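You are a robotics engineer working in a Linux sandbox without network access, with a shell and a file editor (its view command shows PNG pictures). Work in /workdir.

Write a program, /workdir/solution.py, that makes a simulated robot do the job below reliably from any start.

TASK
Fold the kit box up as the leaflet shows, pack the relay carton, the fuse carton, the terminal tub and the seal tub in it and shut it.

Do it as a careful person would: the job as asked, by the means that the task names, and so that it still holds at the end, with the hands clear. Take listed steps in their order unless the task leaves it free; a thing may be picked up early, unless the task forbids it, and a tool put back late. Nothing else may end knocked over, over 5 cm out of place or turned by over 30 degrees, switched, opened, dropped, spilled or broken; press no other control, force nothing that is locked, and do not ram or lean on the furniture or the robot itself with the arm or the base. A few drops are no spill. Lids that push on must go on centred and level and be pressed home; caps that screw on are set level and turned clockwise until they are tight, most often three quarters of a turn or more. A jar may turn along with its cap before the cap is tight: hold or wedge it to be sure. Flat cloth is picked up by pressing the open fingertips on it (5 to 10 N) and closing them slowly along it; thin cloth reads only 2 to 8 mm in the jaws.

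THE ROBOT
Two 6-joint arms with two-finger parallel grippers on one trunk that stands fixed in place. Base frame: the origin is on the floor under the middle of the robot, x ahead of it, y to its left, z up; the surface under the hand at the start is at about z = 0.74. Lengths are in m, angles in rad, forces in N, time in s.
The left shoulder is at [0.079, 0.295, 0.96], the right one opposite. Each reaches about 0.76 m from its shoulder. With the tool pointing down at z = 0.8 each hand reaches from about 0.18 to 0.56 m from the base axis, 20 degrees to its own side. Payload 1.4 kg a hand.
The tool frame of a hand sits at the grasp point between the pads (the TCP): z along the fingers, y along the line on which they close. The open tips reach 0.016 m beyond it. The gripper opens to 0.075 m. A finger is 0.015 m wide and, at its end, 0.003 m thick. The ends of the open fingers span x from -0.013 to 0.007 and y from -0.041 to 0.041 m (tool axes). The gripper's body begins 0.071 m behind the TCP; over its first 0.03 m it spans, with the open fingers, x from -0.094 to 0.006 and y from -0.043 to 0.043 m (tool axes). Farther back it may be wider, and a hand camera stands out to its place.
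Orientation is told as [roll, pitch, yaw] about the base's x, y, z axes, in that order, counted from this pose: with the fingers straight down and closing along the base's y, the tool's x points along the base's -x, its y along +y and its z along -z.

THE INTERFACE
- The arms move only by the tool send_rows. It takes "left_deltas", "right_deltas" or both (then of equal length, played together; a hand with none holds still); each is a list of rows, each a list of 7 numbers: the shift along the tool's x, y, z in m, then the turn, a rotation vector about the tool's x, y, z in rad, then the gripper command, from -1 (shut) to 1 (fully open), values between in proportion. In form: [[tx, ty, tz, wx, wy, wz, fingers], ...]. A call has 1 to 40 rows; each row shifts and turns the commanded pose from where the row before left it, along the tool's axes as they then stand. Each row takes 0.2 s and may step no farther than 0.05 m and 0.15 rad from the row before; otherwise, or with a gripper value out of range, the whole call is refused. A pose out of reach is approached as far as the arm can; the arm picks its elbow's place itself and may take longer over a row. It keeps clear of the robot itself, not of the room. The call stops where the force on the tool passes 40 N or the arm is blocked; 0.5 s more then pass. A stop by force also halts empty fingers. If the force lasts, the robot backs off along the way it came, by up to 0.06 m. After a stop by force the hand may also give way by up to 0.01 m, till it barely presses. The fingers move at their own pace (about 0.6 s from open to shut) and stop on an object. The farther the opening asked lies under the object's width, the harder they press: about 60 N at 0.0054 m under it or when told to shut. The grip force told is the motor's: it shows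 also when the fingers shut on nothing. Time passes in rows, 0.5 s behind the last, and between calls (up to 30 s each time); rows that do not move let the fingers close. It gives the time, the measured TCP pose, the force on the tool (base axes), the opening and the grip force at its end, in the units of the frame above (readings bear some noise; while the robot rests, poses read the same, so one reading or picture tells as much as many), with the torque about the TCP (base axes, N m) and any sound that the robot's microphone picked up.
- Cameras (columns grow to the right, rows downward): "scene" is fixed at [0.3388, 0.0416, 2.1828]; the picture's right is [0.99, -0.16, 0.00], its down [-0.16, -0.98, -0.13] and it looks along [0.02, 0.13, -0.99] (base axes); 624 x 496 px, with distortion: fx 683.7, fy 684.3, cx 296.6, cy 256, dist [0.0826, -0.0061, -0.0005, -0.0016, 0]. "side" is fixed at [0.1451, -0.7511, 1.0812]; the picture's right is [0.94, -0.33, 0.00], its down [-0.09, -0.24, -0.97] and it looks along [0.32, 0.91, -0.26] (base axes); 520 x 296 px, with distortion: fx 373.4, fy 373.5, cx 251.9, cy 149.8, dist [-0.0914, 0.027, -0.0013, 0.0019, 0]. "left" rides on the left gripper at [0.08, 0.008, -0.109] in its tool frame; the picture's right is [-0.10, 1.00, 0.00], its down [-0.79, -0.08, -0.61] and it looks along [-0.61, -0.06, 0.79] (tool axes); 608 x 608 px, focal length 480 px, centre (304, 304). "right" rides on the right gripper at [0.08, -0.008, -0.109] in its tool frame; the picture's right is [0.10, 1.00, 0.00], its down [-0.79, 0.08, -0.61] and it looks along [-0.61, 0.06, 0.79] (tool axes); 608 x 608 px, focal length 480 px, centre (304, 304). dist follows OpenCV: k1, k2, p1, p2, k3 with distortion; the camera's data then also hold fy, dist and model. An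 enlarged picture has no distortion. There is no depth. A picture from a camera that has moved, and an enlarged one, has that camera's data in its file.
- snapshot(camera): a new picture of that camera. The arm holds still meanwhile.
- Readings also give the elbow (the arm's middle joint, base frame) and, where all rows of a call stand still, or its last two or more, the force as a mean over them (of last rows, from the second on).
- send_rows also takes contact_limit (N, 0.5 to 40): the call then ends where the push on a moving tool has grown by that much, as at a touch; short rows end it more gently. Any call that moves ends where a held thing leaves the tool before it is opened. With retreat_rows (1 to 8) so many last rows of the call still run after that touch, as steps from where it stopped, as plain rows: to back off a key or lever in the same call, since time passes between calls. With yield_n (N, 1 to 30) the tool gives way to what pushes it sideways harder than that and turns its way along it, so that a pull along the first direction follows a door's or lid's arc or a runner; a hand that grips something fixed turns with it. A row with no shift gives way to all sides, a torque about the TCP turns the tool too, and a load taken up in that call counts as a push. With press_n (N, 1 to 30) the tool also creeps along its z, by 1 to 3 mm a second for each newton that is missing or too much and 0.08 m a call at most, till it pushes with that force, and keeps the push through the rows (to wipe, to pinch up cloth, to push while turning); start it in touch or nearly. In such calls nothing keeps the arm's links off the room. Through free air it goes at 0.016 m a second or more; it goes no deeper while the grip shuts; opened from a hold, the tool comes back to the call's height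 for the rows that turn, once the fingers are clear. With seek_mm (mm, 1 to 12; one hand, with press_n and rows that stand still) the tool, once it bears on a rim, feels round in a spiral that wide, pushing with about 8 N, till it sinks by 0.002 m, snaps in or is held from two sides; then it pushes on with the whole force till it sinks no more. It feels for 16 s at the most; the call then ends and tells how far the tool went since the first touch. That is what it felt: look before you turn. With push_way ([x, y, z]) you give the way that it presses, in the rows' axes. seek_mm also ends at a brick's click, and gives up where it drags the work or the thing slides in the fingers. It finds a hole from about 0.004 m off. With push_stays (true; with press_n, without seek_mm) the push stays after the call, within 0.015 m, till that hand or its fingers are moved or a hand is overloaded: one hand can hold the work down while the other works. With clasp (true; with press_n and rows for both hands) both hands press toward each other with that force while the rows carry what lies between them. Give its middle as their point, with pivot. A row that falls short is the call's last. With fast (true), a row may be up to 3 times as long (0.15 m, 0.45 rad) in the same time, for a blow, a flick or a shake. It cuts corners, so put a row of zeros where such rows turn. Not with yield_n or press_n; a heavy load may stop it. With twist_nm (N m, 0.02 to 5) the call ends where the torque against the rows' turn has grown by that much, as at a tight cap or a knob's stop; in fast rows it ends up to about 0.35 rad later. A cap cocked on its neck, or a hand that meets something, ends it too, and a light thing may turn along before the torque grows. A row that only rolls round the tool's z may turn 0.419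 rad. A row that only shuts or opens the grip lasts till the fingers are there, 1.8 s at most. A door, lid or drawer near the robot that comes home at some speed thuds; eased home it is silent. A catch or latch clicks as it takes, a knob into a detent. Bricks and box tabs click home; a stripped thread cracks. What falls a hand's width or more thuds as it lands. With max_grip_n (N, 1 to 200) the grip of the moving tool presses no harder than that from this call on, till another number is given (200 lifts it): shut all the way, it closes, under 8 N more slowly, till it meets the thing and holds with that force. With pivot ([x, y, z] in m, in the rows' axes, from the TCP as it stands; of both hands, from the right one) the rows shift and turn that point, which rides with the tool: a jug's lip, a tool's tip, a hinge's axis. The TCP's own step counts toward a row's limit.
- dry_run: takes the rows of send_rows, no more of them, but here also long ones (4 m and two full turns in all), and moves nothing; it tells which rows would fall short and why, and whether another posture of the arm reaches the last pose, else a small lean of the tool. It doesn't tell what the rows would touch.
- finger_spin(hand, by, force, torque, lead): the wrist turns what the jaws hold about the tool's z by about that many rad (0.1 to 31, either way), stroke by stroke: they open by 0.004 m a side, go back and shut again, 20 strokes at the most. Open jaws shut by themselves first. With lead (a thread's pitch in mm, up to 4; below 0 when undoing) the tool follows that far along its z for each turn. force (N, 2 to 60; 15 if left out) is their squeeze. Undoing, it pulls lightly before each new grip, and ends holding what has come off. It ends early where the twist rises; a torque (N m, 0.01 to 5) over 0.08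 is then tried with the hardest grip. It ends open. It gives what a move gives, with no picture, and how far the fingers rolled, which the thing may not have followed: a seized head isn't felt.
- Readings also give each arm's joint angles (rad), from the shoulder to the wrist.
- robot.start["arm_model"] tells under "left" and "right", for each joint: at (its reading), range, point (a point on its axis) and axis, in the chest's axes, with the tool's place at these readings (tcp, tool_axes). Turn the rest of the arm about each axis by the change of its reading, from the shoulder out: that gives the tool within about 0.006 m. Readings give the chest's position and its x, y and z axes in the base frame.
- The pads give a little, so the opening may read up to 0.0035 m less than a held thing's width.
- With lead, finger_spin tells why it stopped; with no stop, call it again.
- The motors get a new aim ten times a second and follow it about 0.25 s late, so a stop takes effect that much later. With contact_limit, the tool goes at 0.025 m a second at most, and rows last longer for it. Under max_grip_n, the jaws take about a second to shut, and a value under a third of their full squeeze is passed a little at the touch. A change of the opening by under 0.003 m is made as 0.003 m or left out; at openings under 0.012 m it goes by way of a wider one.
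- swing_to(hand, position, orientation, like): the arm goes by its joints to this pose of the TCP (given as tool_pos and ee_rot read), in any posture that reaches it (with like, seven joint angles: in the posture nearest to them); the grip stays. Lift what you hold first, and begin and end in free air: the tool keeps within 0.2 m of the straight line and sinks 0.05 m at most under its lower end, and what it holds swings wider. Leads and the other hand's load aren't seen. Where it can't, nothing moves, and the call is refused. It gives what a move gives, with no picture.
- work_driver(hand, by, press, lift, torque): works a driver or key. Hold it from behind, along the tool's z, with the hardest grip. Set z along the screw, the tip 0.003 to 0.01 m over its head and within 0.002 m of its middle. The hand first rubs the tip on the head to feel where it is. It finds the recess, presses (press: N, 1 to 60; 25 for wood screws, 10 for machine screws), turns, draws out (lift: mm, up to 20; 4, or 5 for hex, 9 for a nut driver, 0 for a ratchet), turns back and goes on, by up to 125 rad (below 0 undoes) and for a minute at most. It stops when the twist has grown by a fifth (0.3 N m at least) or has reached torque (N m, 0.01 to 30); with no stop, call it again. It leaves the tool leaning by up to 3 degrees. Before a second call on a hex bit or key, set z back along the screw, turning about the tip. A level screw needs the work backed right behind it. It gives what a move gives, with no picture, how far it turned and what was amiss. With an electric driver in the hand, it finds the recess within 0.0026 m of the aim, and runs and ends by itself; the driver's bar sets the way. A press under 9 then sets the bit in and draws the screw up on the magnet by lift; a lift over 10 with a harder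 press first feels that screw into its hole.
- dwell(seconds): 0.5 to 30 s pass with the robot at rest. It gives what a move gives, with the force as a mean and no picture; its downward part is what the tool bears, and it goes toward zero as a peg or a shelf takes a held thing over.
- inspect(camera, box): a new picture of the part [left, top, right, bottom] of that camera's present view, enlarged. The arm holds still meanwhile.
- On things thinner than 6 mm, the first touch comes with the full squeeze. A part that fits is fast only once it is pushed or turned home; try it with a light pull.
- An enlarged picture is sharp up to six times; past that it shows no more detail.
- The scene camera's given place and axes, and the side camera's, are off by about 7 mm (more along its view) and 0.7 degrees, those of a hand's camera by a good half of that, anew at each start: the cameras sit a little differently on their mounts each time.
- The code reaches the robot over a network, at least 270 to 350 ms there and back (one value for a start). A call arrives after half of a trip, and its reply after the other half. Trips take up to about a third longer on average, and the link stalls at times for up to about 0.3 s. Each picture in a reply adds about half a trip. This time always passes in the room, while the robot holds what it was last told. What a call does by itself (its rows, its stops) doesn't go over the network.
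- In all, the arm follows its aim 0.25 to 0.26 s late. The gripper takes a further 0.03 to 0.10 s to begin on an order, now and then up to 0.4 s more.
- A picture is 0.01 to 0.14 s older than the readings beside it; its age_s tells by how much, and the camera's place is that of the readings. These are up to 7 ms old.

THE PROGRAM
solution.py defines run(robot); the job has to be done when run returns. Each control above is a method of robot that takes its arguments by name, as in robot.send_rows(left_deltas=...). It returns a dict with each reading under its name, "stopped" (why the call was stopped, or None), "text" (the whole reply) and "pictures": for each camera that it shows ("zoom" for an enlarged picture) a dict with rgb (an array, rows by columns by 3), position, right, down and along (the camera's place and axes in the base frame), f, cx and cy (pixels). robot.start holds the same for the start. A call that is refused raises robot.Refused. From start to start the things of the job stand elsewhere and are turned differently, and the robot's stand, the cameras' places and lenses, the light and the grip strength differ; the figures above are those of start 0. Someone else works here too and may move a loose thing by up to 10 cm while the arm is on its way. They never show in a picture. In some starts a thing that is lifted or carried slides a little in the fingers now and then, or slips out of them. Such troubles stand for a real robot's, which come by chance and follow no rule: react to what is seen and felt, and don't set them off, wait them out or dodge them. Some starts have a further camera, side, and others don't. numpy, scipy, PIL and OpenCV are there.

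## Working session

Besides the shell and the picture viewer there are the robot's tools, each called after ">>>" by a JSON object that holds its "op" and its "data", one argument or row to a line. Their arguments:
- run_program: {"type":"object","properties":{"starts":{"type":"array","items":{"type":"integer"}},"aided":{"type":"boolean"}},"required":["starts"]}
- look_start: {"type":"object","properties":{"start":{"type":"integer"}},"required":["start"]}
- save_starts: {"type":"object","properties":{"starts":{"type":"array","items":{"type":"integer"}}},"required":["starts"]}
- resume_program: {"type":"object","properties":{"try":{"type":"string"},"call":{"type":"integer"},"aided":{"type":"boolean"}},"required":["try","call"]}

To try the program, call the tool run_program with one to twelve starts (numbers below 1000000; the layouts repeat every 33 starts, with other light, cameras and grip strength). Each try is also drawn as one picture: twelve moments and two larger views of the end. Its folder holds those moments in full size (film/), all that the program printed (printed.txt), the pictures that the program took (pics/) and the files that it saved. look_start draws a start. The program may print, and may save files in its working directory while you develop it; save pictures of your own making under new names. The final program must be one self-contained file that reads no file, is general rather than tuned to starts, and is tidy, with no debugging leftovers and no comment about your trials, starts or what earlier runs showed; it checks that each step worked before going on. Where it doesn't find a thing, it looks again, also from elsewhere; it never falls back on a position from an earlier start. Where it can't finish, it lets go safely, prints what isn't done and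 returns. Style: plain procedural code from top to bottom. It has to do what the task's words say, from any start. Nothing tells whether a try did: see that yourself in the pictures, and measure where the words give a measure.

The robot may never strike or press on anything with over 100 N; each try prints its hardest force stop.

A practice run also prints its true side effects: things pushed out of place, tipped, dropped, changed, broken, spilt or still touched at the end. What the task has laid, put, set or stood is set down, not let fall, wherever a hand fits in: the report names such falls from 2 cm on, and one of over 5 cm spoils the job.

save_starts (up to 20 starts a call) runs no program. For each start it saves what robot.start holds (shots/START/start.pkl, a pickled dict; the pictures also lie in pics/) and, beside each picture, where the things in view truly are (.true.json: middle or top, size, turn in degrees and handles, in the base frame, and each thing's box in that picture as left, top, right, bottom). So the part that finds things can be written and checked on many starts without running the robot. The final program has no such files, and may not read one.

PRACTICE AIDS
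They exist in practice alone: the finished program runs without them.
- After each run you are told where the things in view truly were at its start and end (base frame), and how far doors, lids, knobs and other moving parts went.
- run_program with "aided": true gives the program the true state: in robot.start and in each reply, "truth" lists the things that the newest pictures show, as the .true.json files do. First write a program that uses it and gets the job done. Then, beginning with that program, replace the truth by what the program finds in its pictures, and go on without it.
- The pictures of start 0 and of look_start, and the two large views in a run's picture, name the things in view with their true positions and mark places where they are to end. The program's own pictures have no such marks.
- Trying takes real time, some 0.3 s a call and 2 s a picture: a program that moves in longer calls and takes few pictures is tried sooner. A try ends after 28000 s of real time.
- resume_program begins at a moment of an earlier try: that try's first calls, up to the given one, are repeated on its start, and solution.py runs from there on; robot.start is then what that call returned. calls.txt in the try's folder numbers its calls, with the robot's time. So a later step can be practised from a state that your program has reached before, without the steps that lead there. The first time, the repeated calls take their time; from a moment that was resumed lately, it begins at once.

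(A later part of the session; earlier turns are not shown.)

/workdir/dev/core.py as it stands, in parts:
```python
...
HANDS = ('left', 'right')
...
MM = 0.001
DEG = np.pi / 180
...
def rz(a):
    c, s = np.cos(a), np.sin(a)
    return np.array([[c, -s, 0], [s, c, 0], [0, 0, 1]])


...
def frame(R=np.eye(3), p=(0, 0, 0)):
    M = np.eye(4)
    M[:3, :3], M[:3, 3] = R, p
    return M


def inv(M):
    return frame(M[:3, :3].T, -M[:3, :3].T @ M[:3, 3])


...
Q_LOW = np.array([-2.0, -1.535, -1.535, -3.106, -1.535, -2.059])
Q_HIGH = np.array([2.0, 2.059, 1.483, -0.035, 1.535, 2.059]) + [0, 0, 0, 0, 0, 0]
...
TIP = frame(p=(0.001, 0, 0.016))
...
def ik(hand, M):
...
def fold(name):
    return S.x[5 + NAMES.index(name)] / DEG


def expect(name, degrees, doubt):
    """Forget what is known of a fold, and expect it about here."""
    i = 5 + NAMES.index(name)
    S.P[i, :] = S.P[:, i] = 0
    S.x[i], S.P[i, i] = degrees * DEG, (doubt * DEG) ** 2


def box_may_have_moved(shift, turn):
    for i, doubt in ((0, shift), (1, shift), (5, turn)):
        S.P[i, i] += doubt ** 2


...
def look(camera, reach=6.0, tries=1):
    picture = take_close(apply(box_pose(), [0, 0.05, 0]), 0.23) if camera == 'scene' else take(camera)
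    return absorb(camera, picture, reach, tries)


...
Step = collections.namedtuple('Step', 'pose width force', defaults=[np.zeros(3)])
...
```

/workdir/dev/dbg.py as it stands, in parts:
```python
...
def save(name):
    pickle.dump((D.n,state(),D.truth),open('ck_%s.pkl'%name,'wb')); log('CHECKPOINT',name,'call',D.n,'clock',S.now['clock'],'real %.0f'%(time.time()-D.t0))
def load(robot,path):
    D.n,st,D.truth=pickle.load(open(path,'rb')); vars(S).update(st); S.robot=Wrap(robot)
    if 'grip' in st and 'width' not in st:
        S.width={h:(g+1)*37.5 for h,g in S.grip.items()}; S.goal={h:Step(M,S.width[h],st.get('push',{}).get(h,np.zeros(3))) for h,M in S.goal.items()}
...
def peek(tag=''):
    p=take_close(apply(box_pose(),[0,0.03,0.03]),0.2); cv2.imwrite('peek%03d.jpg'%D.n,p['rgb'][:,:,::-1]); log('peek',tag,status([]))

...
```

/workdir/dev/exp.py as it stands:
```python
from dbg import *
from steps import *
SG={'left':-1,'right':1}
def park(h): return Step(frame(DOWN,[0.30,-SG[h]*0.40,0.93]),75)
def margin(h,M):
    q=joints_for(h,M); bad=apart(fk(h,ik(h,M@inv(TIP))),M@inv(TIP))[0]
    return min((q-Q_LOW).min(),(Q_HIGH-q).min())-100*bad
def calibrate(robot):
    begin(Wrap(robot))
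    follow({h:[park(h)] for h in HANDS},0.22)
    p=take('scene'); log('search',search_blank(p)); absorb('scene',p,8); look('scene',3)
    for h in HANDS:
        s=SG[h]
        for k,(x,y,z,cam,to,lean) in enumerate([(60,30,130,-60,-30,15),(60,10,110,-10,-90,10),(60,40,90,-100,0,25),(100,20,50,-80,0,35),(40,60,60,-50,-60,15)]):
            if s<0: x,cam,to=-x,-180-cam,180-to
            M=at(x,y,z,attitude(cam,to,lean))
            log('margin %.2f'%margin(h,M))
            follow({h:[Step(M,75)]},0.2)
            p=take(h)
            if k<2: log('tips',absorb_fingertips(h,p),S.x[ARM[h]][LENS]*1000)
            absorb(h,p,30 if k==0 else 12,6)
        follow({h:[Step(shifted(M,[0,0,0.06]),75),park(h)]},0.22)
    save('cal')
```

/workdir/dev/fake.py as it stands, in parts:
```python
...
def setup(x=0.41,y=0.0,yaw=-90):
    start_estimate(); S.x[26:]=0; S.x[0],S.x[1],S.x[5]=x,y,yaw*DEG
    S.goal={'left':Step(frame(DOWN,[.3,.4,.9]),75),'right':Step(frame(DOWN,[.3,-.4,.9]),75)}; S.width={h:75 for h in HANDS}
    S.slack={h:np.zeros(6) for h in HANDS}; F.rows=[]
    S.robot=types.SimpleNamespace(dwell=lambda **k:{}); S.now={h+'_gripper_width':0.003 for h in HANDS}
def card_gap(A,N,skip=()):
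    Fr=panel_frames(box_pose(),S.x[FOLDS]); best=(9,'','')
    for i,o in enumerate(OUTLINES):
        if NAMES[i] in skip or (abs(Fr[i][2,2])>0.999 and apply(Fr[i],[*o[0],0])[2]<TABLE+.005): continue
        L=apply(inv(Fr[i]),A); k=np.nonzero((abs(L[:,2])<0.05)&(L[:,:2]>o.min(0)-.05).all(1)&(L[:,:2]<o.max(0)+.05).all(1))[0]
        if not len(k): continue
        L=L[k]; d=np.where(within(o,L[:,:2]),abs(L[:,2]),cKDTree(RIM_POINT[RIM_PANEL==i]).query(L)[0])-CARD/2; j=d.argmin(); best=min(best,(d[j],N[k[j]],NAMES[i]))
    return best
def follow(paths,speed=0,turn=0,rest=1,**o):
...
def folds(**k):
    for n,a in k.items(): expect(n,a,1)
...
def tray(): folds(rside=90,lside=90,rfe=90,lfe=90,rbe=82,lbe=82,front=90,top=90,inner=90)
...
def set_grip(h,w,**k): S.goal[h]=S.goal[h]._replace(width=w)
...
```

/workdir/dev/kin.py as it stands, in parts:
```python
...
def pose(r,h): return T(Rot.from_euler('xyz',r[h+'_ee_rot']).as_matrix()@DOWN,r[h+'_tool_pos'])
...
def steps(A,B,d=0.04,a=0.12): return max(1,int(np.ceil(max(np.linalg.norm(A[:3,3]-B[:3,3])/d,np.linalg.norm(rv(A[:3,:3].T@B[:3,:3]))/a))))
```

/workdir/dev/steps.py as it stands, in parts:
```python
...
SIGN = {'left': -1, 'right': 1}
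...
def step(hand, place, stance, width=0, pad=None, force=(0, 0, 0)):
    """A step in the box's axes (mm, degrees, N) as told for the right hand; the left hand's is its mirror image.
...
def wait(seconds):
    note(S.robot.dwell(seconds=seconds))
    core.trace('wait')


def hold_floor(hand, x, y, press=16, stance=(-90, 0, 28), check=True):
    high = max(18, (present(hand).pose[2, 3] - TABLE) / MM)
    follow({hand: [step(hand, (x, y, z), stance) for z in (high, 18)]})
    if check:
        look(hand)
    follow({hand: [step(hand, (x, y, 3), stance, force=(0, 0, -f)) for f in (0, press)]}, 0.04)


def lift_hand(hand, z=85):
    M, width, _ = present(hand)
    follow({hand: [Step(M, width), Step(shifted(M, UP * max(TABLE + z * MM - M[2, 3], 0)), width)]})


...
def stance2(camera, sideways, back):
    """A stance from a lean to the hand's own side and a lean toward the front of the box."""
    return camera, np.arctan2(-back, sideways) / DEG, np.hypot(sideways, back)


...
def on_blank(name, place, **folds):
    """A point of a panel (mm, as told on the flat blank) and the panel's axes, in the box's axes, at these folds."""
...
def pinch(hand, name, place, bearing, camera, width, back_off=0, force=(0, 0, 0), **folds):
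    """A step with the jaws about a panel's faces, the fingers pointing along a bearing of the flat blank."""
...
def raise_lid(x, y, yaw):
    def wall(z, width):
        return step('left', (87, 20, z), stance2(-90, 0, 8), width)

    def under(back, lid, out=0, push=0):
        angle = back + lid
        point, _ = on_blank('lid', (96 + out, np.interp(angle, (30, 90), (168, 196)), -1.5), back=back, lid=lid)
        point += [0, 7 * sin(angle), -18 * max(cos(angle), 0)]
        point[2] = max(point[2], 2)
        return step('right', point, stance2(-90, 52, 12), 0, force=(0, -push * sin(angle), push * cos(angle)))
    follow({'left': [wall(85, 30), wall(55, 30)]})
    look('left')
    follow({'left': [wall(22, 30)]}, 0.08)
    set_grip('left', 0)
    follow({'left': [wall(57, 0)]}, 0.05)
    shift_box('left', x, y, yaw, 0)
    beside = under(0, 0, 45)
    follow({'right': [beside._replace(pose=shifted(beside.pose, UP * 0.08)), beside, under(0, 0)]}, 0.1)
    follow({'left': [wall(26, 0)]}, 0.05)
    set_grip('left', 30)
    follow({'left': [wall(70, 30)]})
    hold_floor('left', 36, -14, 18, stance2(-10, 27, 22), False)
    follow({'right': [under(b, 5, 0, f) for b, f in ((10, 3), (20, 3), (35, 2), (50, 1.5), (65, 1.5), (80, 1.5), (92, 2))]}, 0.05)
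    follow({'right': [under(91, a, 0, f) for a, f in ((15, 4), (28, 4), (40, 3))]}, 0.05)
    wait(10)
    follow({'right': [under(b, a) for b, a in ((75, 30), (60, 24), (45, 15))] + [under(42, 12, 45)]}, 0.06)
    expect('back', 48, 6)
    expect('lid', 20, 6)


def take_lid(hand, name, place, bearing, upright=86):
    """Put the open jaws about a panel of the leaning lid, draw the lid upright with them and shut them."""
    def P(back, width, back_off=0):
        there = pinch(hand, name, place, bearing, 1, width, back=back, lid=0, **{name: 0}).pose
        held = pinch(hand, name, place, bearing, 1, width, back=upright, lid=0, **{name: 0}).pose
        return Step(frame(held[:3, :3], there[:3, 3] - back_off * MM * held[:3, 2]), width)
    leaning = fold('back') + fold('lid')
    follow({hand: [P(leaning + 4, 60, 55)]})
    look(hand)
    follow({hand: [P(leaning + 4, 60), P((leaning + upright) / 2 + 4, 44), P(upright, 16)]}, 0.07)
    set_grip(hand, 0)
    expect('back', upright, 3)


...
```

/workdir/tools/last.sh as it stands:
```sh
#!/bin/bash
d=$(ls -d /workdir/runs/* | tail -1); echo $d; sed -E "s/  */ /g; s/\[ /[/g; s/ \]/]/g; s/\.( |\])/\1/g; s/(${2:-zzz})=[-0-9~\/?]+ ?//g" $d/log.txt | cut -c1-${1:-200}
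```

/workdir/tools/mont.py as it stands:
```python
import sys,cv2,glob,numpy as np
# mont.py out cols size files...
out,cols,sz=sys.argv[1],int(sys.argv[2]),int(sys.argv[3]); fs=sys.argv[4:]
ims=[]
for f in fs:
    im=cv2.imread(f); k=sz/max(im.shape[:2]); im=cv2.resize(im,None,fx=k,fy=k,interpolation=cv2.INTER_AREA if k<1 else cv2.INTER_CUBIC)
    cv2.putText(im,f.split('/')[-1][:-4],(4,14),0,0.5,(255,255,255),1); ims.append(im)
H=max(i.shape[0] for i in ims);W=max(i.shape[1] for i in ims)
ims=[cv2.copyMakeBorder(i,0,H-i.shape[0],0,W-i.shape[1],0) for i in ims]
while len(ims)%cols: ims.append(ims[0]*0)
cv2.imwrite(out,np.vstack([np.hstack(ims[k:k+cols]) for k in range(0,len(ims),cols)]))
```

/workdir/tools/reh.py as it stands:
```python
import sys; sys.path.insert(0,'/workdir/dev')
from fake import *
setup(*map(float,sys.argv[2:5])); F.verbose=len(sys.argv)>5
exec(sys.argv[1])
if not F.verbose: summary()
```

```bash
cd /workdir && cat > tools/holdsearch.py <<'E'
import sys,itertools; sys.path.insert(0,'/workdir/dev')
from fake import *
setup(.39,0,-90); tray(); res=[]
for x,y,cam,side,back in itertools.product((30,42),(-10,-20),(-40,-10,20,50),(22,30),(12,20)):
    st=step('left',(x,y,3),stance2(cam,side,back)); q=ik('left',st.pose@inv(TIP)); A,N,r=clash.arm('left',q,3)
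    m=np.minimum(q-Q_LOW,Q_HIGH-q).min()
    c=[]
    for a in (0,30,40):
        folds(back=91,lid=a); c.append(card_gap(A,N))
    res.append((round(min(c[0][0],c[1][0])*1000),round(c[2][0]*1000),x,y,cam,side,back,round(m,2),c[0][2],c[1][2],c[2][1:]))
for r in sorted(res,key=lambda r:-(r[0]+r[1]))[:10]: print(r)
E
python3 tools/holdsearch.py
```

```text
(11, -1, 30, -10, 20, 22, 12, np.float64(0.91), 'inner', 'flap', (np.str_('motor'), 'flap'))
(10, -1, 30, -10, 20, 30, 12, np.float64(0.86), 'lside', 'lside', (np.str_('motor'), 'flap'))
(10, -1, 42, -10, 20, 22, 12, np.float64(0.88), 'lside', 'lside', (np.str_('motor'), 'flap'))
(5, 3, 30, -20, 20, 30, 12, np.float64(0.82), 'inner', 'inner', (np.str_('motor'), 'flap'))
(3, 3, 30, -10, 20, 22, 20, np.float64(0.85), 'inner', 'inner', (np.str_('finger'), 'inner'))
(3, 3, 42, -10, 20, 22, 20, np.float64(0.81), 'inner', 'inner', (np.str_('finger'), 'inner'))
(2, 2, 30, -10, 20, 30, 20, np.float64(0.74), 'inner', 'inner', (np.str_('finger'), 'inner'))
(2, 2, 42, -20, 20, 30, 12, np.float64(0.79), 'lside', 'lside', (np.str_('finger'), 'lside'))
(4, -1, 30, -20, 20, 22, 12, np.float64(0.92), 'inner', 'inner', (np.str_('motor'), 'flap'))
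(4, -1, 42, -20, 20, 22, 12, np.float64(0.89), 'inner', 'inner', (np.str_('motor'), 'flap'))
```

```bash
cd /workdir && python3 - <<'E'
s=open('dev/steps.py').read()
s=s.replace("hold_floor('left', 36, -14, 18, stance2(-10, 27, 22), False)","hold_floor('left', 32, -12, 18, stance2(20, 26, 14), False)")
s=s[:s.index('def take_lid')]
s+='''def sloped(slope):
    """The folds of back wall and lid when the lid is drawn from its rest to this slope."""
    extra = slope - fold('back') - fold('lid')
    return {'back': fold('back') + 0.6 * extra, 'lid': fold('lid') + 0.4 * extra}


def take_lid(hand, name, place, bearing, upright=86):
    """Put the open jaws about a panel of the leaning lid, draw the lid upright with them and shut them."""
    def P(slope, width, back_off=0):
        there, held = (pinch(hand, name, place, bearing, 1, width, **sloped(s), **{name: 0}).pose for s in (slope, upright))
        return Step(frame(held[:3, :3], there[:3, 3] - back_off * MM * held[:3, 2]), width)
    leaning = fold('back') + fold('lid')
    follow({hand: [P(leaning - 2, 60, 55)]})
    look(hand)
    follow({hand: [P(leaning - 2, 60), P((leaning + upright) / 2, 44), P(upright, 16)]}, 0.07)
    set_grip(hand, 0)


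def twist_flap(hand, last=138):
    def P(flap, slope, width=0, back_off=0):
        return pinch(hand, 'flap', (50, 251), 210, 1, width, back_off, **sloped(slope), flap=flap)
    take_lid(hand, 'flap', (50, 251), 210)
    follow({hand: [P(a, np.interp(a, (0, 20, 100, 140), (86, 80, 50, 34))) for a in np.linspace(0, last, 12)]}, 0.05, 0.4)
    wait(10)
    follow({hand: [P(last * 0.8, 52), P(last * 0.58, 66)]}, 0.05, 0.4)
    set_grip(hand, 24)
    follow({hand: [P(last * 0.58, 66, 24, 50)]}, 0.06)
    expect('flap', 0.58 * last, 8)
    expect('back', fold('back'), 6)
    expect('lid', fold('lid'), 6)


def twist_wings(last=112):
    def P(hand, wing, slope=86, width=0, back_off=0):
        return pinch(hand, 'rwing', (100, 178), 202, 1, width, back_off, **sloped(slope), rwing=wing)

    def both(pairs, **options):
        follow({hand: [P(hand, pair[k], **options) for pair in pairs] for k, hand in enumerate(HANDS)}, 0.05, 0.4)
    take_lid('right', 'rwing', (100, 178), 202)
    lift_hand('left')
    follow({'left': [step('left', (170, 0, 100), (-60, 0, 40)), P('left', 0, 86, 50, 55)]})
    follow({'left': [P('left', 0, 86, 50), P('left', 0, 86, 16)]}, 0.07)
    set_grip('left', 0)
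    both([(a, a) for a in (15, 30, 45)] + [(45, a) for a in np.linspace(60, last, 4)])
    wait(10)
    both([(60, 95), (78, 78), (95, 60), (last, 48)])
    wait(10)
    both([(95, 56), (80, 62), (64, 64)], slope=74)
    both([(64, 64)], slope=72, width=24)
    both([(64, 64)], slope=72, width=24, back_off=45)
    for name in ('lwing', 'rwing'):
        expect(name, 62, 8)
    expect('back', fold('back'), 6)
    expect('lid', fold('lid'), 6)
'''
open('dev/steps.py','w').write(s)
E
python3 tools/reh.py "tray(); stand_by('left'); stand_by('right'); F.verbose=False; raise_lid(0.39,0,-90); folds(back=46,lid=14); F.verbose=True; F.ignore={'flap','rwing','lwing'}; twist_flap('right'); twist_wings()" 0.432 0 -91 v | tail -15
```

```text
take_lid r     j -0.01 r3@0 gap 166 nose/finger@0 x 281 fore z 110 cam card 28 finger/lid@0
take_lid r     j 0.12 r3@0 gap 94 nose/finger@2 x 197 fore z 123 cam card 17 finger/lid@0
twist_flap r   j 0.15 r4@11 gap 70 nose/body@6 x 180 fore z 58 body card -1 finger/lid@10
twist_flap r   j 0.22 r4@0 gap 59 nose/finger@1 x 322 fore z 73 body card -1 finger/lid@0
twist_flap r   j 0.67 r6@0 gap 68 nose/finger@0 x 457 finger z 131 cam 
take_lid r     j 0.35 r5@0 gap 122 nose/finger@0 x 452 finger z 60 cam 
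take_lid r     j 0.35 r5@0 gap 133 body/finger@2 x 441 body z 40 cam card 14 finger/lid@1
lift_hand l    j 0.87 l3@0 gap 140 body/finger@0 x 276 body z 59 body card 10 finger/inner@0
twist_wings l  j 0.35 l5@1 gap 170 finger/finger@0 x 330 cam z 78 cam 
twist_wings l  j 0.35 l5@0 gap 196 finger/finger@1 x 426 finger z 57 cam card 23 finger/lid@0
both l+r       j 0.50 r5@0 gap 46 body/nose@6 x 281 cam z 60 cam card 23 cam/inner@6
both l+r       j 0.54 l5@3 gap 43 nose/body@3 x 281 cam z 66 cam card 23 cam/inner@3
both l+r       j 0.84 r3@2 gap 95 nose/body@0 x 299 cam z 90 cam 
both l+r       j 0.88 l3@0 gap 135 finger/finger@0 x 315 cam z 98 cam 
both l+r       j 0.77 l3@0 gap 147 finger/finger@0 x 293 cam z 107 cam 
```

```bash
cd /workdir && python3 - <<'E'
s=open('dev/steps.py').read()
s=s.replace("""        return Step(frame(held[:3, :3], there[:3, 3] - back_off * MM * held[:3, 2]), width)
""","""        R = rz(-SIGN[hand] * 0.45 * (upright - slope) * DEG) @ held[:3, :3]
        return Step(frame(R, there[:3, 3] - back_off * MM * R[:, 2]), width)
""")
open('dev/steps.py','w').write(s)
E
python3 tools/reh.py "tray(); stand_by('left'); stand_by('right'); F.verbose=False; raise_lid(0.39,0,-90); folds(back=46,lid=14); F.verbose=True; F.ignore={'flap','rwing','lwing'}; twist_flap('right'); twist_wings()" 0.432 0 -91 v | grep take_lid
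```

```text
take_lid r     j 0.57 r5@0 gap 154 nose/finger@0 x 217 fore z 114 cam card 28 finger/lid@0
take_lid r     j 0.53 r5@2 gap 94 nose/finger@2 x 197 fore z 123 cam card 17 finger/lid@0
take_lid r     j 0.39 r5@0 gap 115 nose/finger@0 x 433 finger z 60 cam 
take_lid r     j 0.36 r5@2 gap 133 body/finger@2 x 440 finger z 40 cam card 17 finger/lid@1
```

>>> {"op": "resume_program", "data": {
  "try": "039_start24",
  "call": 148,
  "aided": true
}}

```text
start 24: the program ran to its end; ended at 570 s after 51 calls; force stops 0; side effects: none; picture: runs/041_start24/film.png
truly, at the start (base frame, m): kit box middle [0.393, 0.037, 0.741], turned -81.0 degrees; relay carton middle [0.569, 0.239, 0.755], turned -139.0 degrees; kit box inside top [0.395, 0.038, 0.743], turned -81.0 degrees; fuse carton middle [0.562, 0.323, 0.75], turned -135.0 degrees; terminal tub middle [0.363, -0.221, 0.753], turned -41.0 degrees; seal tub middle [0.435, -0.215, 0.751], turned 36.0 degrees; kit box right front ear middle [0.321, -0.084, 0.741], turned to -0.0 degrees (shut 90.0, open 0.0); kit box right side middle [0.411, -0.069, 0.741], turned to 0.0 degrees (shut 90.0, open 0.0); kit box front wall middle [0.306, 0.023, 0.741], turned to -0.0 degrees (shut 90.0, open 0.0); kit box wall top middle [0.281, 0.019, 0.741], turned to -0.0 degrees (shut 90.0, open 0.0); kit box inner wall middle [0.257, 0.015, 0.741], turned to -0.0 degrees (shut 90.0, open 0.0); kit box right back ear middle [0.497, -0.055, 0.741], turned to 0.0 degrees (shut 90.0, open 0.0); kit box back wall middle [0.48, 0.052, 0.741], turned to -0.0 degrees (shut 90.0, open 0.0); kit box left front ear middle [0.286, 0.129, 0.741], turned to -0.0 degrees (shut 90.0, open 0.0); kit box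 left side middle [0.375, 0.144, 0.741], turned to 0.0 degrees (shut 90.0, open 0.0); kit box right lid wing middle [0.581, -0.031, 0.741], turned to 0.0 degrees (shut 90.0, open 0.0)
truly, at the end (base frame, m): kit box middle [0.396, 0.005, 0.741], turned -89.0 degrees; relay carton middle [0.569, 0.239, 0.755], turned -139.0 degrees; kit box inside top [0.398, 0.005, 0.743], turned -89.0 degrees; fuse carton middle [0.562, 0.323, 0.75], turned -135.0 degrees; terminal tub middle [0.363, -0.221, 0.753], turned -41.0 degrees; seal tub middle [0.435, -0.215, 0.751], turned 36.0 degrees; kit box right side middle [0.398, -0.082, 0.763], turned to 88.7 degrees (shut 90.0, open 0.0); kit box left side middle [0.395, 0.091, 0.763], turned to 91.7 degrees (shut 90.0, open 0.0); kit box left lid wing middle [0.513, 0.096, 0.833], turned to 63.3 degrees (shut 90.0, open 0.0); kit box right lid wing middle [0.515, -0.082, 0.833], turned to 64.1 degrees (shut 90.0, open 0.0); kit box right back ear middle [0.461, -0.056, 0.763], turned to 88.6 degrees (shut 90.0, open 0.0); kit box right front ear middle [0.334, -0.055, 0.764], turned to 89.5 degrees (shut 90.0, open 0.0); kit box left back ear middle [0.46, 0.068, 0.762], turned to 87.9 degrees (shut 90.0, open 0.0); kit box wall top middle [0.333, 0.004, 0.785], turned to 83.3 degrees (shut 90.0, open 0.0); kit box inner wall middle [0.337, 0.005, 0.764], turned to 95.7 degrees (shut 90.0, open 0.0); kit box front wall middle [0.33, 0.004, 0.763], turned to 89.4 degrees (shut 90.0, open 0.0)
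truly, parts that move: kit box right front ear turns from 90 (shut) to 0 (open) degrees: -0 at the start, -0 to 89.5 on the way, 89.5 at the end; kit box right side turns from 90 (shut) to 0 (open) degrees: 0 at the start, 0 to 88.7 on the way, 88.7 at the end; kit box front wall turns from 90 (shut) to 0 (open) degrees: -0 at the start, -0 to 89.4 on the way, 89.4 at the end; kit box wall top turns from 90 (shut) to 0 (open) degrees: -0 at the start, -0 to 83.3 on the way, 83.3 at the end; kit box inner wall turns from 90 (shut) to 0 (open) degrees: -0 at the start, -0 to 95.7 on the way, 95.7 at the end; kit box right back ear turns from 90 (shut) to 0 (open) degrees: 0 at the start, 0 to 90.1 on the way, 88.6 at the end; kit box back wall turns from 90 (shut) to 0 (open) degrees: -0 at the start, -0.4 to 90.6 on the way, 40.9 at the end; kit box left front ear turns from 90 (shut) to 0 (open) degrees: -0 at the start, -0 to 89.5 on the way, 89.5 at the end
```

```bash
cd /workdir && tools/last.sh 230 'rside|lside|rfe|lfe|front|top|inner|rbe|lbe' | tail -n +11
```

```text
[160] hold_floor L[-34.5 -13.7 16.3] e[-2.5 -1.7 -1.7] F[1 0 2] w0 | lid=1 rwing=2 (394 6 749 y-90 t5)
[161] hold_floor L[-39.2 -18.4 0.8] e[-7.2 -6.4 -2.2] F[-2 -2 26] w0 | back=8 lid=4 rwing=3 (395 6 741 y-89 t0)
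[162] raise_lid R[101.5 57.2 118.5] e[5.5 -5.8 -12] F[0 2 0] w0 | back=91 lid=10 rwing=4 (395 6 741 y-89 t0)
[163] raise_lid R[98.4 14.4 108.5] e[2.4 -1.2 -2.3] F[2 5 0] w0 | back=91 lid=40 rwing=7 (395 6 741 y-89 t0)
[164] wait | back=91 lid=40 rwing=7 (395 5 741 y-89 t0) t459 real 76
[165] raise_lid R[140.5 147.9 74.4] e[-0.5 1.5 -0.7] F[-1 -6 0] w0 | back=48 rwing=2 (395 5 741 y-89 t0)
[166] wait | back=48 rwing=2 (395 5 741 y-89 t0) t466 real 87
[167] look scene True fit 0.90 n 426 0.1s jump box [389.2 3.2] -89.3 (395 5 741 y-89 t0) back=51~1/48 lid=18~1/?
[168] peek | back=48 rwing=2 (395 5 741 y-89 t0)
[168] CHECKPOINT raised call 168 clock 465.9 real 90
[169] take_lid R[98.2 144.8 187.3] e[0.8 0.1 -4.5] F[0 2 -2] w60 | back=48 rwing=2 flap=-1 (395 5 741 y-89 t0)
[170] look right True fit 0.82 n 196 0.1s jump [-0.2 1.1 1] box [389.8 3.6] -89.4 (395 5 741 y-89 t0) back=50~1/48 lid=19~1/?
[171] take_lid R[52 98.5 176.2] e[2 0.9 -3.9] F[0 5 1] w16 | back=60 lid=23 rwing=2 (395 5 741 y-89 t0)
[173] twist_flap R[53.7 188.2 98.3] e[3.7 1.4 2.8] F[0 -3 4] w2 | back=21 lid=19 rwing=2 flap=133 (395 5 741 y-89 t0)
[174] wait | back=21 lid=18 rwing=2 flap=134 (395 5 741 y-90 t0) t492 real 136
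[175] twist_flap R[52.6 130.3 153.9] e[2.6 0.4 -2.6] F[-1 0 1] w2 | back=47 lid=20 rwing=2 flap=79 (395 5 741 y-90 t0)
[177] twist_flap R[95.8 110.1 169.8] e[2.5 0.9 -0.7] F[0 5 -1] w24 | back=40 rwing=2 flap=79 (395 5 741 y-90 t0)
[178] wait | back=40 rwing=2 flap=79 (395 5 741 y-90 t0) t500 real 149
[179] peek | back=40 rwing=2 flap=79 (395 5 741 y-90 t0)
[179] CHECKPOINT flap call 179 clock 500.0 real 150
[180] take_lid R[153 115.8 114.9] e[2.3 0.6 -2.8] F[-3 -6 0] w60 | back=40 lid=20 rwing=2 (395 5 741 y-90 t0)
[181] look right True fit 0.72 n 157 0.1s jump [-0.9 -0.3 -0.2] box [389.3 3.8] -89.4 (395 5 741 y-90 t0) back=41~1/40 lid=21~1/20 flap=80~8/?
[182] take_lid R[102.7 98.2 103.1] e[2.7 2.3 -2.1] F[-1 -2 0] w16 | back=56 lid=23 rwing=2 (395 5 741 y-90 t0)
[184] lift_hand L[-28.4 -9.1 85] e[-0.1 1.9 0] F[0 -1 -2] w0 | lid=31 flap=79 (395 5 742 y-90 t0)
[185] twist_wings L[-150.6 96.6 124] e[0.4 -0.7 -1.8] F[1 -3 0] w50 | back=55 lid=30 flap=79 (395 5 742 y-89 t0)
[186] twist_wings L[-100.2 93.7 101.6] e[-0.2 -2.1 -3.6] F[-1 5 -1] w16 | back=55 lid=30 flap=79 (395 5 742 y-89 t0)
[188] both L[-95.8 81.1 101.3] e[-1.1 -2.2 -4.7] F[0 1 -2] w2 R[76 78.5 104.2] e[0.5 -0.9 -2.1] F[5 -2 1] w2 | back=57 lid=29 rwing=111 lwing=44 flap=79 (397 5 742 y-89 t0)
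[189] wait | back=57 lid=29 rwing=112 lwing=44 flap=79 (397 5 742 y-89 t0) t538 real 230
[190] both L[-74.2 76.8 103.4] e[1.3 -2.6 -2.9] F[-3 -2 0] w2 R[99.6 84.2 104.4] e[5.5 1.6 -1.8] F[0 -2 1] w2 | back=58 lid=28 rwing=50 lwing=110 flap=79 (398 2 742 y-88 t0)
[191] wait | back=58 lid=28 rwing=50 lwing=110 flap=79 (398 1 742 y-88 t0) t554 real 268
[192] both L[-90.4 94.9 100.6] e[-0.4 -3.9 -3.2] F[-1 0 2] w2 R[91.7 97.2 100.6] e[1.7 -1.6 -3.1] F[0 3 0] w2 | back=50 lid=24 rwing=64 lwing=63 flap=79 (396 5 742 y-89 t0)
[193] both L[-89.9 100.4 100.9] e[0.1 -1.4 -2.1] F[-1 -4 0] w24 R[89.7 101.9 102] e[-0.3 0 -1] F[0 -4 1] w24 | back=41 lid=20 rwing=64 lwing=63 flap=79 (396 5 741 y-89 t0)
[194] both L[-107.8 71.6 131] e[0.4 0.1 0.4] F[2 3 -1] w24 R[108.4 72.1 129.3] e[0.1 0.7 -1.3] F[-3 4 0] w24 | back=41 lid=20 rwing=64 lwing=63 flap=79 (396 5 741 y-89 t0)
[195] lift_hand L[-108.1 70.9 130.6] e[0.2 -0.5 0] F[1 1 -1] w24 | back=41 lid=20 rwing=64 lwing=63 flap=79 (396 5 741 y-89 t0)
[196] stand_by L[-169.6 -2.7 84.6] e[0.4 -2.7 -0.4] F[0 -5 0] w0 | back=41 lid=20 rwing=64 lwing=63 flap=79 (396 5 741 y-89 t0)
[197] lift_hand R[108.7 72 129.2] e[0.4 0.6 -1.4] F[0 2 0] w24 | back=41 lid=20 rwing=64 lwing=63 flap=79 (396 5 741 y-89 t0)
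[198] stand_by R[171.4 -0.1 82.5] e[1.4 -0.1 -2.5] F[1 -4 0] w0 | back=41 rwing=64 lwing=63 (396 5 741 y-89 t0)
[199] peek | back=41 rwing=64 lwing=63 (396 5 741 y-89 t0)
[199] CHECKPOINT wings call 199 clock 569.2 real 292
```

```bash
cd /workdir
ls runs/041_start24/film; python3 tools/mont.py view/a.jpg 2 620 runs/041_start24/peek199.jpg runs/041_start24/film/11_*.png
```

```text
00_414s.png
01_438s.png
02_438s.png
03_464s.png
04_464s.png
05_492s.png
06_492s.png
07_520s.png
08_520s.png
09_554s.png
10_554s.png
11_570s.png
```

View /workdir/view/a.jpg

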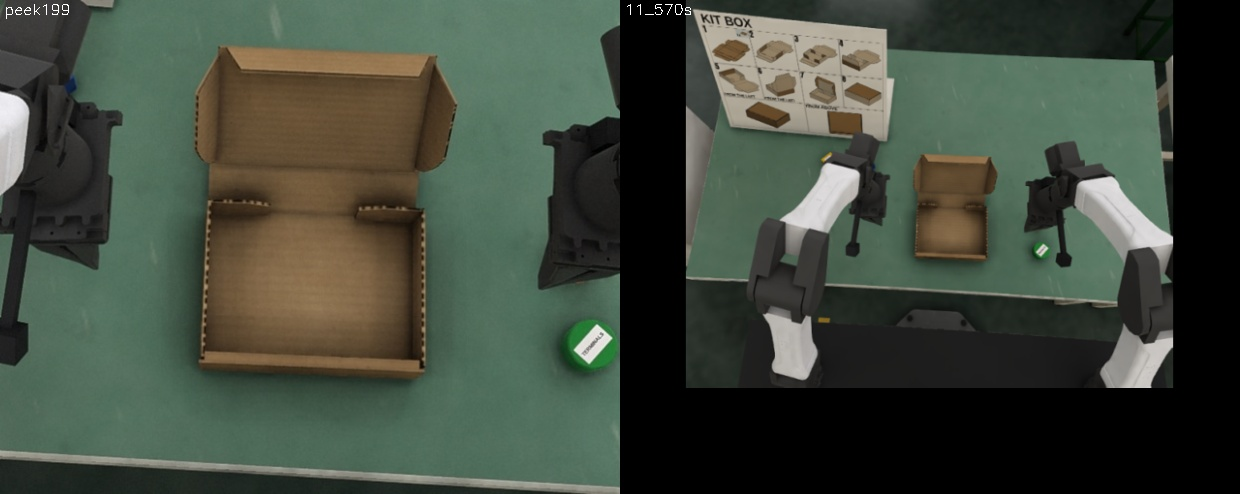

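```bash
cd /workdir && cat >> dev/steps.py <<'E'


def lower_lid():
    """Press both wings inward and lead the lid down by them until they stand inside the side walls."""
    def P(hand, back, lid, wing, push=0, out=0):
        point, _ = on_blank('rwing', (102, 203, -1.5), back=back, lid=lid, rwing=wing)
        down = push / 2 * np.interp(back + lid, (70, 110), (0, 0.5))
        return step(hand, point + [2 + out, 0, 2 + 0.4 * out], stance2(-90, 45, 12), 0, force=(-push, -0.5 * down, -down))
    back, lid = fold('back'), fold('lid')
    follow({hand: [P(hand, back, lid, fold(hand[0] + 'wing'), out=out) for out in (45, 10)] for hand in HANDS}, 0.12)
    follow({hand: [P(hand, back, lid, 102, 4)] for hand in HANDS}, 0.03, rest=2)
    follow({hand: [P(hand, b, a, 102, 4) for b, a in ((back + 12, lid + 4), (70, 32), (82, 38), (90, 43))] for hand in HANDS}, 0.05)
    follow({hand: [P(hand, 91, a, 102, 4) for a in (50, 60)] for hand in HANDS}, 0.03)
    follow({hand: [P(hand, 90, a, 100, 4) for a in (66, 73)] for hand in HANDS}, 0.03)
    wait(6)
    follow({hand: [P(hand, 90, 73, 90), P(hand, 90, 73, 90, out=25)] for hand in HANDS}, 0.04)
    expect('back', 88, 4)
    expect('lid', 70, 10)
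    for name in ('lwing', 'rwing'):
        expect(name, 88, 3)
E
python3 tools/reh.py "tray(); stand_by('left'); stand_by('right'); folds(back=41,lid=20,flap=79,rwing=64,lwing=64); lower_lid()" 0.39 0 -90 v | tail -6
cat > solution.py <<'E'
import sys; sys.path.insert(0,'/workdir/dev')
from exp import *
def run(robot):
    load(robot,'/workdir/runs/041_start24/ck_wings.pkl')
    box_may_have_moved(0.003,0.02); look('scene',10)
    lower_lid(); wait(3); box_may_have_moved(0.006,0.04); look('scene',10); peek()
    save('lowered')
E
```

```text
lower_lid l+r  j 0.74 r4@0 gap 204 finger/finger@1 x 423 finger z 152 body card 5 finger/rwing@1
lower_lid l+r  j 0.77 l5@0 gap 123 CMD finger/finger@0 x 504 finger z 150 body card -1 finger/lwing@0
lower_lid l+r  j 0.78 r5@0 gap 126 CMD finger/finger@0 x 357 body z 128 body card 13 finger/lwing@0
lower_lid l+r  j 0.80 l3@1 gap 138 CMD finger/finger@0 x 240 cam z 101 body card 27 finger/rside@1
lower_lid l+r  j 0.77 l3@1 gap 140 CMD finger/finger@0 x 234 cam z 82 body card 7 finger/rside@1
lower_lid l+r  j 0.77 l3@0 gap 167 finger/finger@0 x 234 cam z 82 body card 7 finger/lside@0
```

>>> {"op": "resume_program", "data": {
  "try": "041_start24",
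  "call": 199,
  "aided": true
}}

```text
start 24: the program ran to its end; ended at 599 s after 11 calls; force stops 0; side effects: none; picture: runs/042_start24/film.png
truly, at the start (base frame, m): kit box middle [0.393, 0.037, 0.741], turned -81.0 degrees; relay carton middle [0.569, 0.239, 0.755], turned -139.0 degrees; kit box inside top [0.395, 0.038, 0.743], turned -81.0 degrees; fuse carton middle [0.562, 0.323, 0.75], turned -135.0 degrees; terminal tub middle [0.363, -0.221, 0.753], turned -41.0 degrees; seal tub middle [0.435, -0.215, 0.751], turned 36.0 degrees; kit box right front ear middle [0.321, -0.084, 0.741], turned to -0.0 degrees (shut 90.0, open 0.0); kit box right side middle [0.411, -0.069, 0.741], turned to 0.0 degrees (shut 90.0, open 0.0); kit box front wall middle [0.306, 0.023, 0.741], turned to -0.0 degrees (shut 90.0, open 0.0); kit box wall top middle [0.281, 0.019, 0.741], turned to -0.0 degrees (shut 90.0, open 0.0); kit box inner wall middle [0.257, 0.015, 0.741], turned to -0.0 degrees (shut 90.0, open 0.0); kit box right back ear middle [0.497, -0.055, 0.741], turned to 0.0 degrees (shut 90.0, open 0.0); kit box back wall middle [0.48, 0.052, 0.741], turned to -0.0 degrees (shut 90.0, open 0.0); kit box left front ear middle [0.286, 0.129, 0.741], turned to -0.0 degrees (shut 90.0, open 0.0); kit box left side middle [0.375, 0.144, 0.741], turned to 0.0 degrees (shut 90.0, open 0.0); kit box right lid wing middle [0.581, -0.031, 0.741], turned to 0.0 degrees (shut 90.0, open 0.0)
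truly, at the end (base frame, m): kit box middle [0.395, 0.006, 0.741], turned -90.0 degrees; relay carton middle [0.569, 0.239, 0.755], turned -139.0 degrees; kit box inside top [0.397, 0.006, 0.743], turned -90.0 degrees; fuse carton middle [0.562, 0.323, 0.75], turned -135.0 degrees; terminal tub middle [0.363, -0.221, 0.753], turned -41.0 degrees; seal tub middle [0.435, -0.215, 0.751], turned 36.0 degrees; kit box left side middle [0.395, 0.092, 0.763], turned to 91.7 degrees (shut 90.0, open 0.0); kit box right side middle [0.395, -0.081, 0.763], turned to 88.7 degrees (shut 90.0, open 0.0); kit box left front ear middle [0.332, 0.065, 0.762], turned to 89.6 degrees (shut 90.0, open 0.0); kit box right front ear middle [0.332, -0.054, 0.764], turned to 89.5 degrees (shut 90.0, open 0.0); kit box left back ear middle [0.459, 0.068, 0.762], turned to 87.7 degrees (shut 90.0, open 0.0); kit box right back ear middle [0.459, -0.056, 0.763], turned to 88.5 degrees (shut 90.0, open 0.0); kit box wall top middle [0.332, 0.006, 0.785], turned to 83.3 degrees (shut 90.0, open 0.0); kit box inner wall middle [0.335, 0.006, 0.764], turned to 95.7 degrees (shut 90.0, open 0.0); kit box front wall middle [0.328, 0.006, 0.763], turned to 89.4 degrees (shut 90.0, open 0.0); kit box right lid wing middle [0.524, -0.082, 0.827], turned to 65.6 degrees (shut 90.0, open 0.0)
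truly, parts that move: kit box right front ear turns from 90 (shut) to 0 (open) degrees: -0 at the start, -0 to 89.5 on the way, 89.5 at the end; kit box right side turns from 90 (shut) to 0 (open) degrees: 0 at the start, 0 to 88.7 on the way, 88.7 at the end; kit box front wall turns from 90 (shut) to 0 (open) degrees: -0 at the start, -0 to 89.4 on the way, 89.4 at the end; kit box wall top turns from 90 (shut) to 0 (open) degrees: -0 at the start, -0 to 83.3 on the way, 83.3 at the end; kit box inner wall turns from 90 (shut) to 0 (open) degrees: -0 at the start, -0 to 95.7 on the way, 95.7 at the end; kit box right back ear turns from 90 (shut) to 0 (open) degrees: 0 at the start, 0 to 88.7 on the way, 88.5 at the end; kit box back wall turns from 90 (shut) to 0 (open) degrees: -0 at the start, -0.4 to 90.6 on the way, 35.4 at the end; kit box left front ear turns from 90 (shut) to 0 (open) degrees: -0 at the start, -0 to 89.6 on the way, 89.6 at the end
```

```bash
cd /workdir && tools/last.sh 250 'rside|lside|rfe|lfe|front|top|inner|rbe|lbe'
```

```text
/workdir/runs/042_start24
[200] look scene True fit 0.73 n 495 0.1s jump box [390.8 2.7] -89.0 (396 5 741 y-89 t0) back=36~2/? lid=26~3/? rwing=68~1/64 lwing=61~7/63 flap=83~7/?
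[201] lower_lid L[-105.4 126.9 123.9] e[-0.3 -2.1 0.2] F[-1 1 2] w0 R[104 126.8 123.9] e[1.1 -1.1 -0.4] F[1 -1 1] w0 | back=41 lid=20 rwing=64 lwing=63 flap=79 (396 5 741 y-89 t0)
[202] lower_lid L[-64.2 118.5 125.2] e[17.3 -7.8 4] F[0 2 1] w0 R[66.6 119.1 124.1] e[-15 -7.2 3] F[1 -1 2] w0 | back=35 lid=18 rwing=66 lwing=65 flap=79 (395 6 741 y-90 t0)
[203] lower_lid L[-69.7 -21.1 105] e[11.8 -9.6 3.5] F[0 3 0] w0 R[72.5 -21.5 102.5] e[-9.1 -10 0.9] F[0 4 -1] w0 | rwing=66 (395 6 741 y-90 t0)
[204] lower_lid L[-70 -36.3 78.6] e[11.6 -11 3.9] F[0 1 1] w0 R[72.7 -34.9 76.3] e[-8.8 -9.6 1.5] F[1 2 1] w0 | back=35 (395 6 741 y-90 t0)
[205] lower_lid L[-70.2 -38.3 59] e[12 -9.9 3.8] F[0 0 2] w0 R[73.2 -37.9 57.1] e[-9.1 -9.5 1.9] F[1 2 0] w0 | back=35 (395 6 741 y-90 t0)
[206] wait | back=35 (395 6 741 y-90 t0) t591 real 302
[207] lower_lid L[-108.7 -31.1 63] e[2 -2.7 -2.1] F[0 2 -2] w0 R[112 -30.1 63.1] e[1.3 -1.7 -2] F[-1 0 -2] w0 | rwing=66 (395 6 741 y-90 t0)
[208] wait | rwing=66 (395 6 741 y-90 t0) t597 real 306
[209] look scene False fit 0.43 n 504 0.1s jump box [390.8 2.7] -89.0 (395 6 741 y-90 t0) back=88~4/? lid=70~10/? rwing=88~3/66 lwing=88~3/? flap=83~7/?
[210] peek | rwing=66 (395 6 741 y-90 t0)
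[210] CHECKPOINT lowered call 210 clock 597.1 real 308
```

```bash
cd /workdir && ls runs/042_start24/film runs/042_start24/pics; python3 tools/mont.py view/a.jpg 3 500 runs/042_start24/film/0[1-6]_*.png
```

```text
runs/042_start24/film:
00_414s.png
01_438s.png
02_438s.png
03_464s.png
04_492s.png
05_492s.png
06_520s.png
07_520s.png
08_554s.png
09_584s.png
10_584s.png
11_599s.png

runs/042_start24/pics:
248_zoom.json
248_zoom.png
249_zoom.json
249_zoom.png
259_zoom.json
259_zoom.png
260_zoom.json
260_zoom.png
```

View /workdir/view/a.jpg

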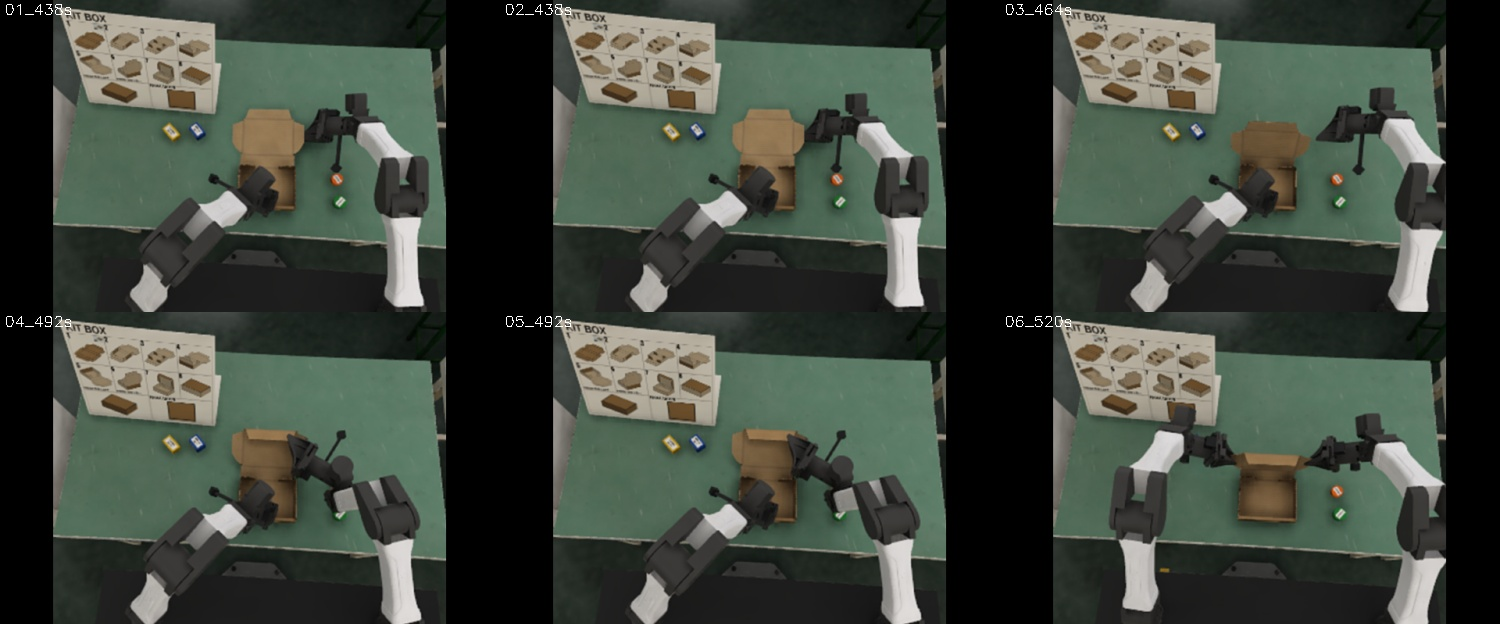

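```bash
cd /workdir && python3 - <<'E'
s=open('dev/steps.py').read()
s=s[:s.index('def lower_lid')]
s+='''def lower_lid(push=5):
    """Press both wings inward and lead the lid down by them until they stand inside the side walls."""
    def P(hand, back, lid, push=0, out=0, up=0):
        point, _ = on_blank('rwing', (96, 188, -1.5), back=back, lid=lid, rwing=98)
        down = push * np.interp(back + lid, (70, 110, 140), (0, 0.25, 0.35))
        return step(hand, point + [2 + out, 0, up], stance2(-90, 21, 0), 0, force=(-push, -0.4 * down, -down))

    def both(*steps, speed=0.04):
        follow({hand: [P(hand, *values) for values in steps] for hand in HANDS}, speed)
    both((fold('back'), fold('lid'), 0, 40, 0), speed=0.12)
    look('left')
    look('right')
    back, lid = fold('back'), fold('lid')
    both((back, lid, 0, 20), (back + 2, lid + 1, 1, 8), (back + 4, lid + 2, push))
    both((back + 14, lid + 5, push), (70, 32, push))
    both((82, 38, push), (90, 43, push))
    both((91, 50, push), (91, 60, push), speed=0.03)
    both((90, 66, push), (90, 73, push), speed=0.03)
    wait(6)
    both((90, 73, 0, 4), (90, 73, 0, 30))
    expect('back', 88, 4)
    expect('lid', 70, 10)
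    for name in ('lwing', 'rwing'):
        expect(name, 88, 3)
'''
open('dev/steps.py','w').write(s)
E
python3 tools/reh.py "tray(); stand_by('left'); stand_by('right'); folds(back=41,lid=20,flap=79,rwing=64,lwing=64); lower_lid()" 0.39 0 -90 v | tail -7
```

```text
both l+r       j 0.21 l3@0 gap 227 body/body@0 x 425 finger z 159 body card 25 finger/lwing@0
both l+r       j 0.14 l3@0 gap 99 CMD body/body@2 x 499 finger z 168 body card -1 finger/rwing@1
both l+r       j 0.44 l4@0 gap 102 CMD body/body@0 x 435 finger z 179 body card 2 finger/lwing@0
both l+r       j 0.72 r4@0 gap 111 CMD body/body@0 x 387 finger z 156 body 
both l+r       j 0.85 r4@0 gap 114 CMD body/body@0 x 375 finger z 134 body card 24 finger/lside@1
both l+r       j 0.93 r4@0 gap 114 CMD body/body@0 x 372 finger z 117 body card 8 finger/rside@1
both l+r       j 0.93 r4@1 gap 155 body/body@0 x 372 finger z 117 body card 8 finger/rside@0
```

>>> {"op": "resume_program", "data": {
  "try": "041_start24",
  "call": 199,
  "aided": true
}}

```text
start 24: the program ran to its end; ended at 600 s after 14 calls; force stops 0; side effects: kit box left dust is still touched; picture: runs/043_start24/film.png
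truly, at the start (base frame, m): kit box middle [0.393, 0.037, 0.741], turned -81.0 degrees; relay carton middle [0.569, 0.239, 0.755], turned -139.0 degrees; kit box inside top [0.395, 0.038, 0.743], turned -81.0 degrees; fuse carton middle [0.562, 0.323, 0.75], turned -135.0 degrees; terminal tub middle [0.363, -0.221, 0.753], turned -41.0 degrees; seal tub middle [0.435, -0.215, 0.751], turned 36.0 degrees; kit box right front ear middle [0.321, -0.084, 0.741], turned to -0.0 degrees (shut 90.0, open 0.0); kit box right side middle [0.411, -0.069, 0.741], turned to 0.0 degrees (shut 90.0, open 0.0); kit box front wall middle [0.306, 0.023, 0.741], turned to -0.0 degrees (shut 90.0, open 0.0); kit box wall top middle [0.281, 0.019, 0.741], turned to -0.0 degrees (shut 90.0, open 0.0); kit box inner wall middle [0.257, 0.015, 0.741], turned to -0.0 degrees (shut 90.0, open 0.0); kit box right back ear middle [0.497, -0.055, 0.741], turned to 0.0 degrees (shut 90.0, open 0.0); kit box back wall middle [0.48, 0.052, 0.741], turned to -0.0 degrees (shut 90.0, open 0.0); kit box left front ear middle [0.286, 0.129, 0.741], turned to -0.0 degrees (shut 90.0, open 0.0); kit box left side middle [0.375, 0.144, 0.741], turned to 0.0 degrees (shut 90.0, open 0.0); kit box right lid wing middle [0.581, -0.031, 0.741], turned to 0.0 degrees (shut 90.0, open 0.0)
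truly, at the end (base frame, m): kit box middle [0.321, -0.027, 0.752], turned -70.0 degrees; relay carton middle [0.569, 0.239, 0.755], turned -139.0 degrees; kit box inside top [0.323, -0.026, 0.753], turned -70.0 degrees; fuse carton middle [0.562, 0.323, 0.75], turned -135.0 degrees; terminal tub middle [0.363, -0.221, 0.753], turned -41.0 degrees; seal tub middle [0.435, -0.215, 0.751], turned 36.0 degrees; kit box left lid wing middle [0.427, 0.109, 0.81], turned to 55.9 degrees (shut 90.0, open 0.0); kit box right side middle [0.355, -0.107, 0.773], turned to 88.7 degrees (shut 90.0, open 0.0); kit box right back ear middle [0.405, -0.062, 0.764], turned to 88.3 degrees (shut 90.0, open 0.0); kit box left back ear middle [0.363, 0.054, 0.762], turned to 87.5 degrees (shut 90.0, open 0.0); kit box right lid wing middle [0.488, -0.06, 0.811], turned to 65.6 degrees (shut 90.0, open 0.0); kit box left side middle [0.295, 0.055, 0.773], turned to 91.7 degrees (shut 90.0, open 0.0); kit box lid middle [0.464, 0.026, 0.798], turned to 17.7 degrees (shut 90.0, open 0.0); kit box back wall middle [0.402, 0.003, 0.75], turned to 31.6 degrees (shut 90.0, open 0.0); kit box wall top middle [0.269, -0.046, 0.804], turned to 83.3 degrees (shut 90.0, open 0.0); kit box inner wall middle [0.269, -0.046, 0.783], turned to 95.7 degrees (shut 90.0, open 0.0)
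truly, parts that move: kit box right front ear turns from 90 (shut) to 0 (open) degrees: -0 at the start, -0 to 89.5 on the way, 89.5 at the end; kit box right side turns from 90 (shut) to 0 (open) degrees: 0 at the start, 0 to 88.7 on the way, 88.7 at the end; kit box front wall turns from 90 (shut) to 0 (open) degrees: -0 at the start, -0 to -0 on the way, -0 at the end; kit box wall top turns from 90 (shut) to 0 (open) degrees: -0 at the start, -0 to 83.3 on the way, 83.3 at the end; kit box inner wall turns from 90 (shut) to 0 (open) degrees: -0 at the start, -0 to 95.7 on the way, 95.7 at the end; kit box right back ear turns from 90 (shut) to 0 (open) degrees: 0 at the start, 0 to 88.6 on the way, 88.3 at the end; kit box back wall turns from 90 (shut) to 0 (open) degrees: -0 at the start, -0 to 40.9 on the way, 31.6 at the end; kit box left front ear turns from 90 (shut) to 0 (open) degrees: -0 at the start, -0 to 89.6 on the way, 89.6 at the end
```

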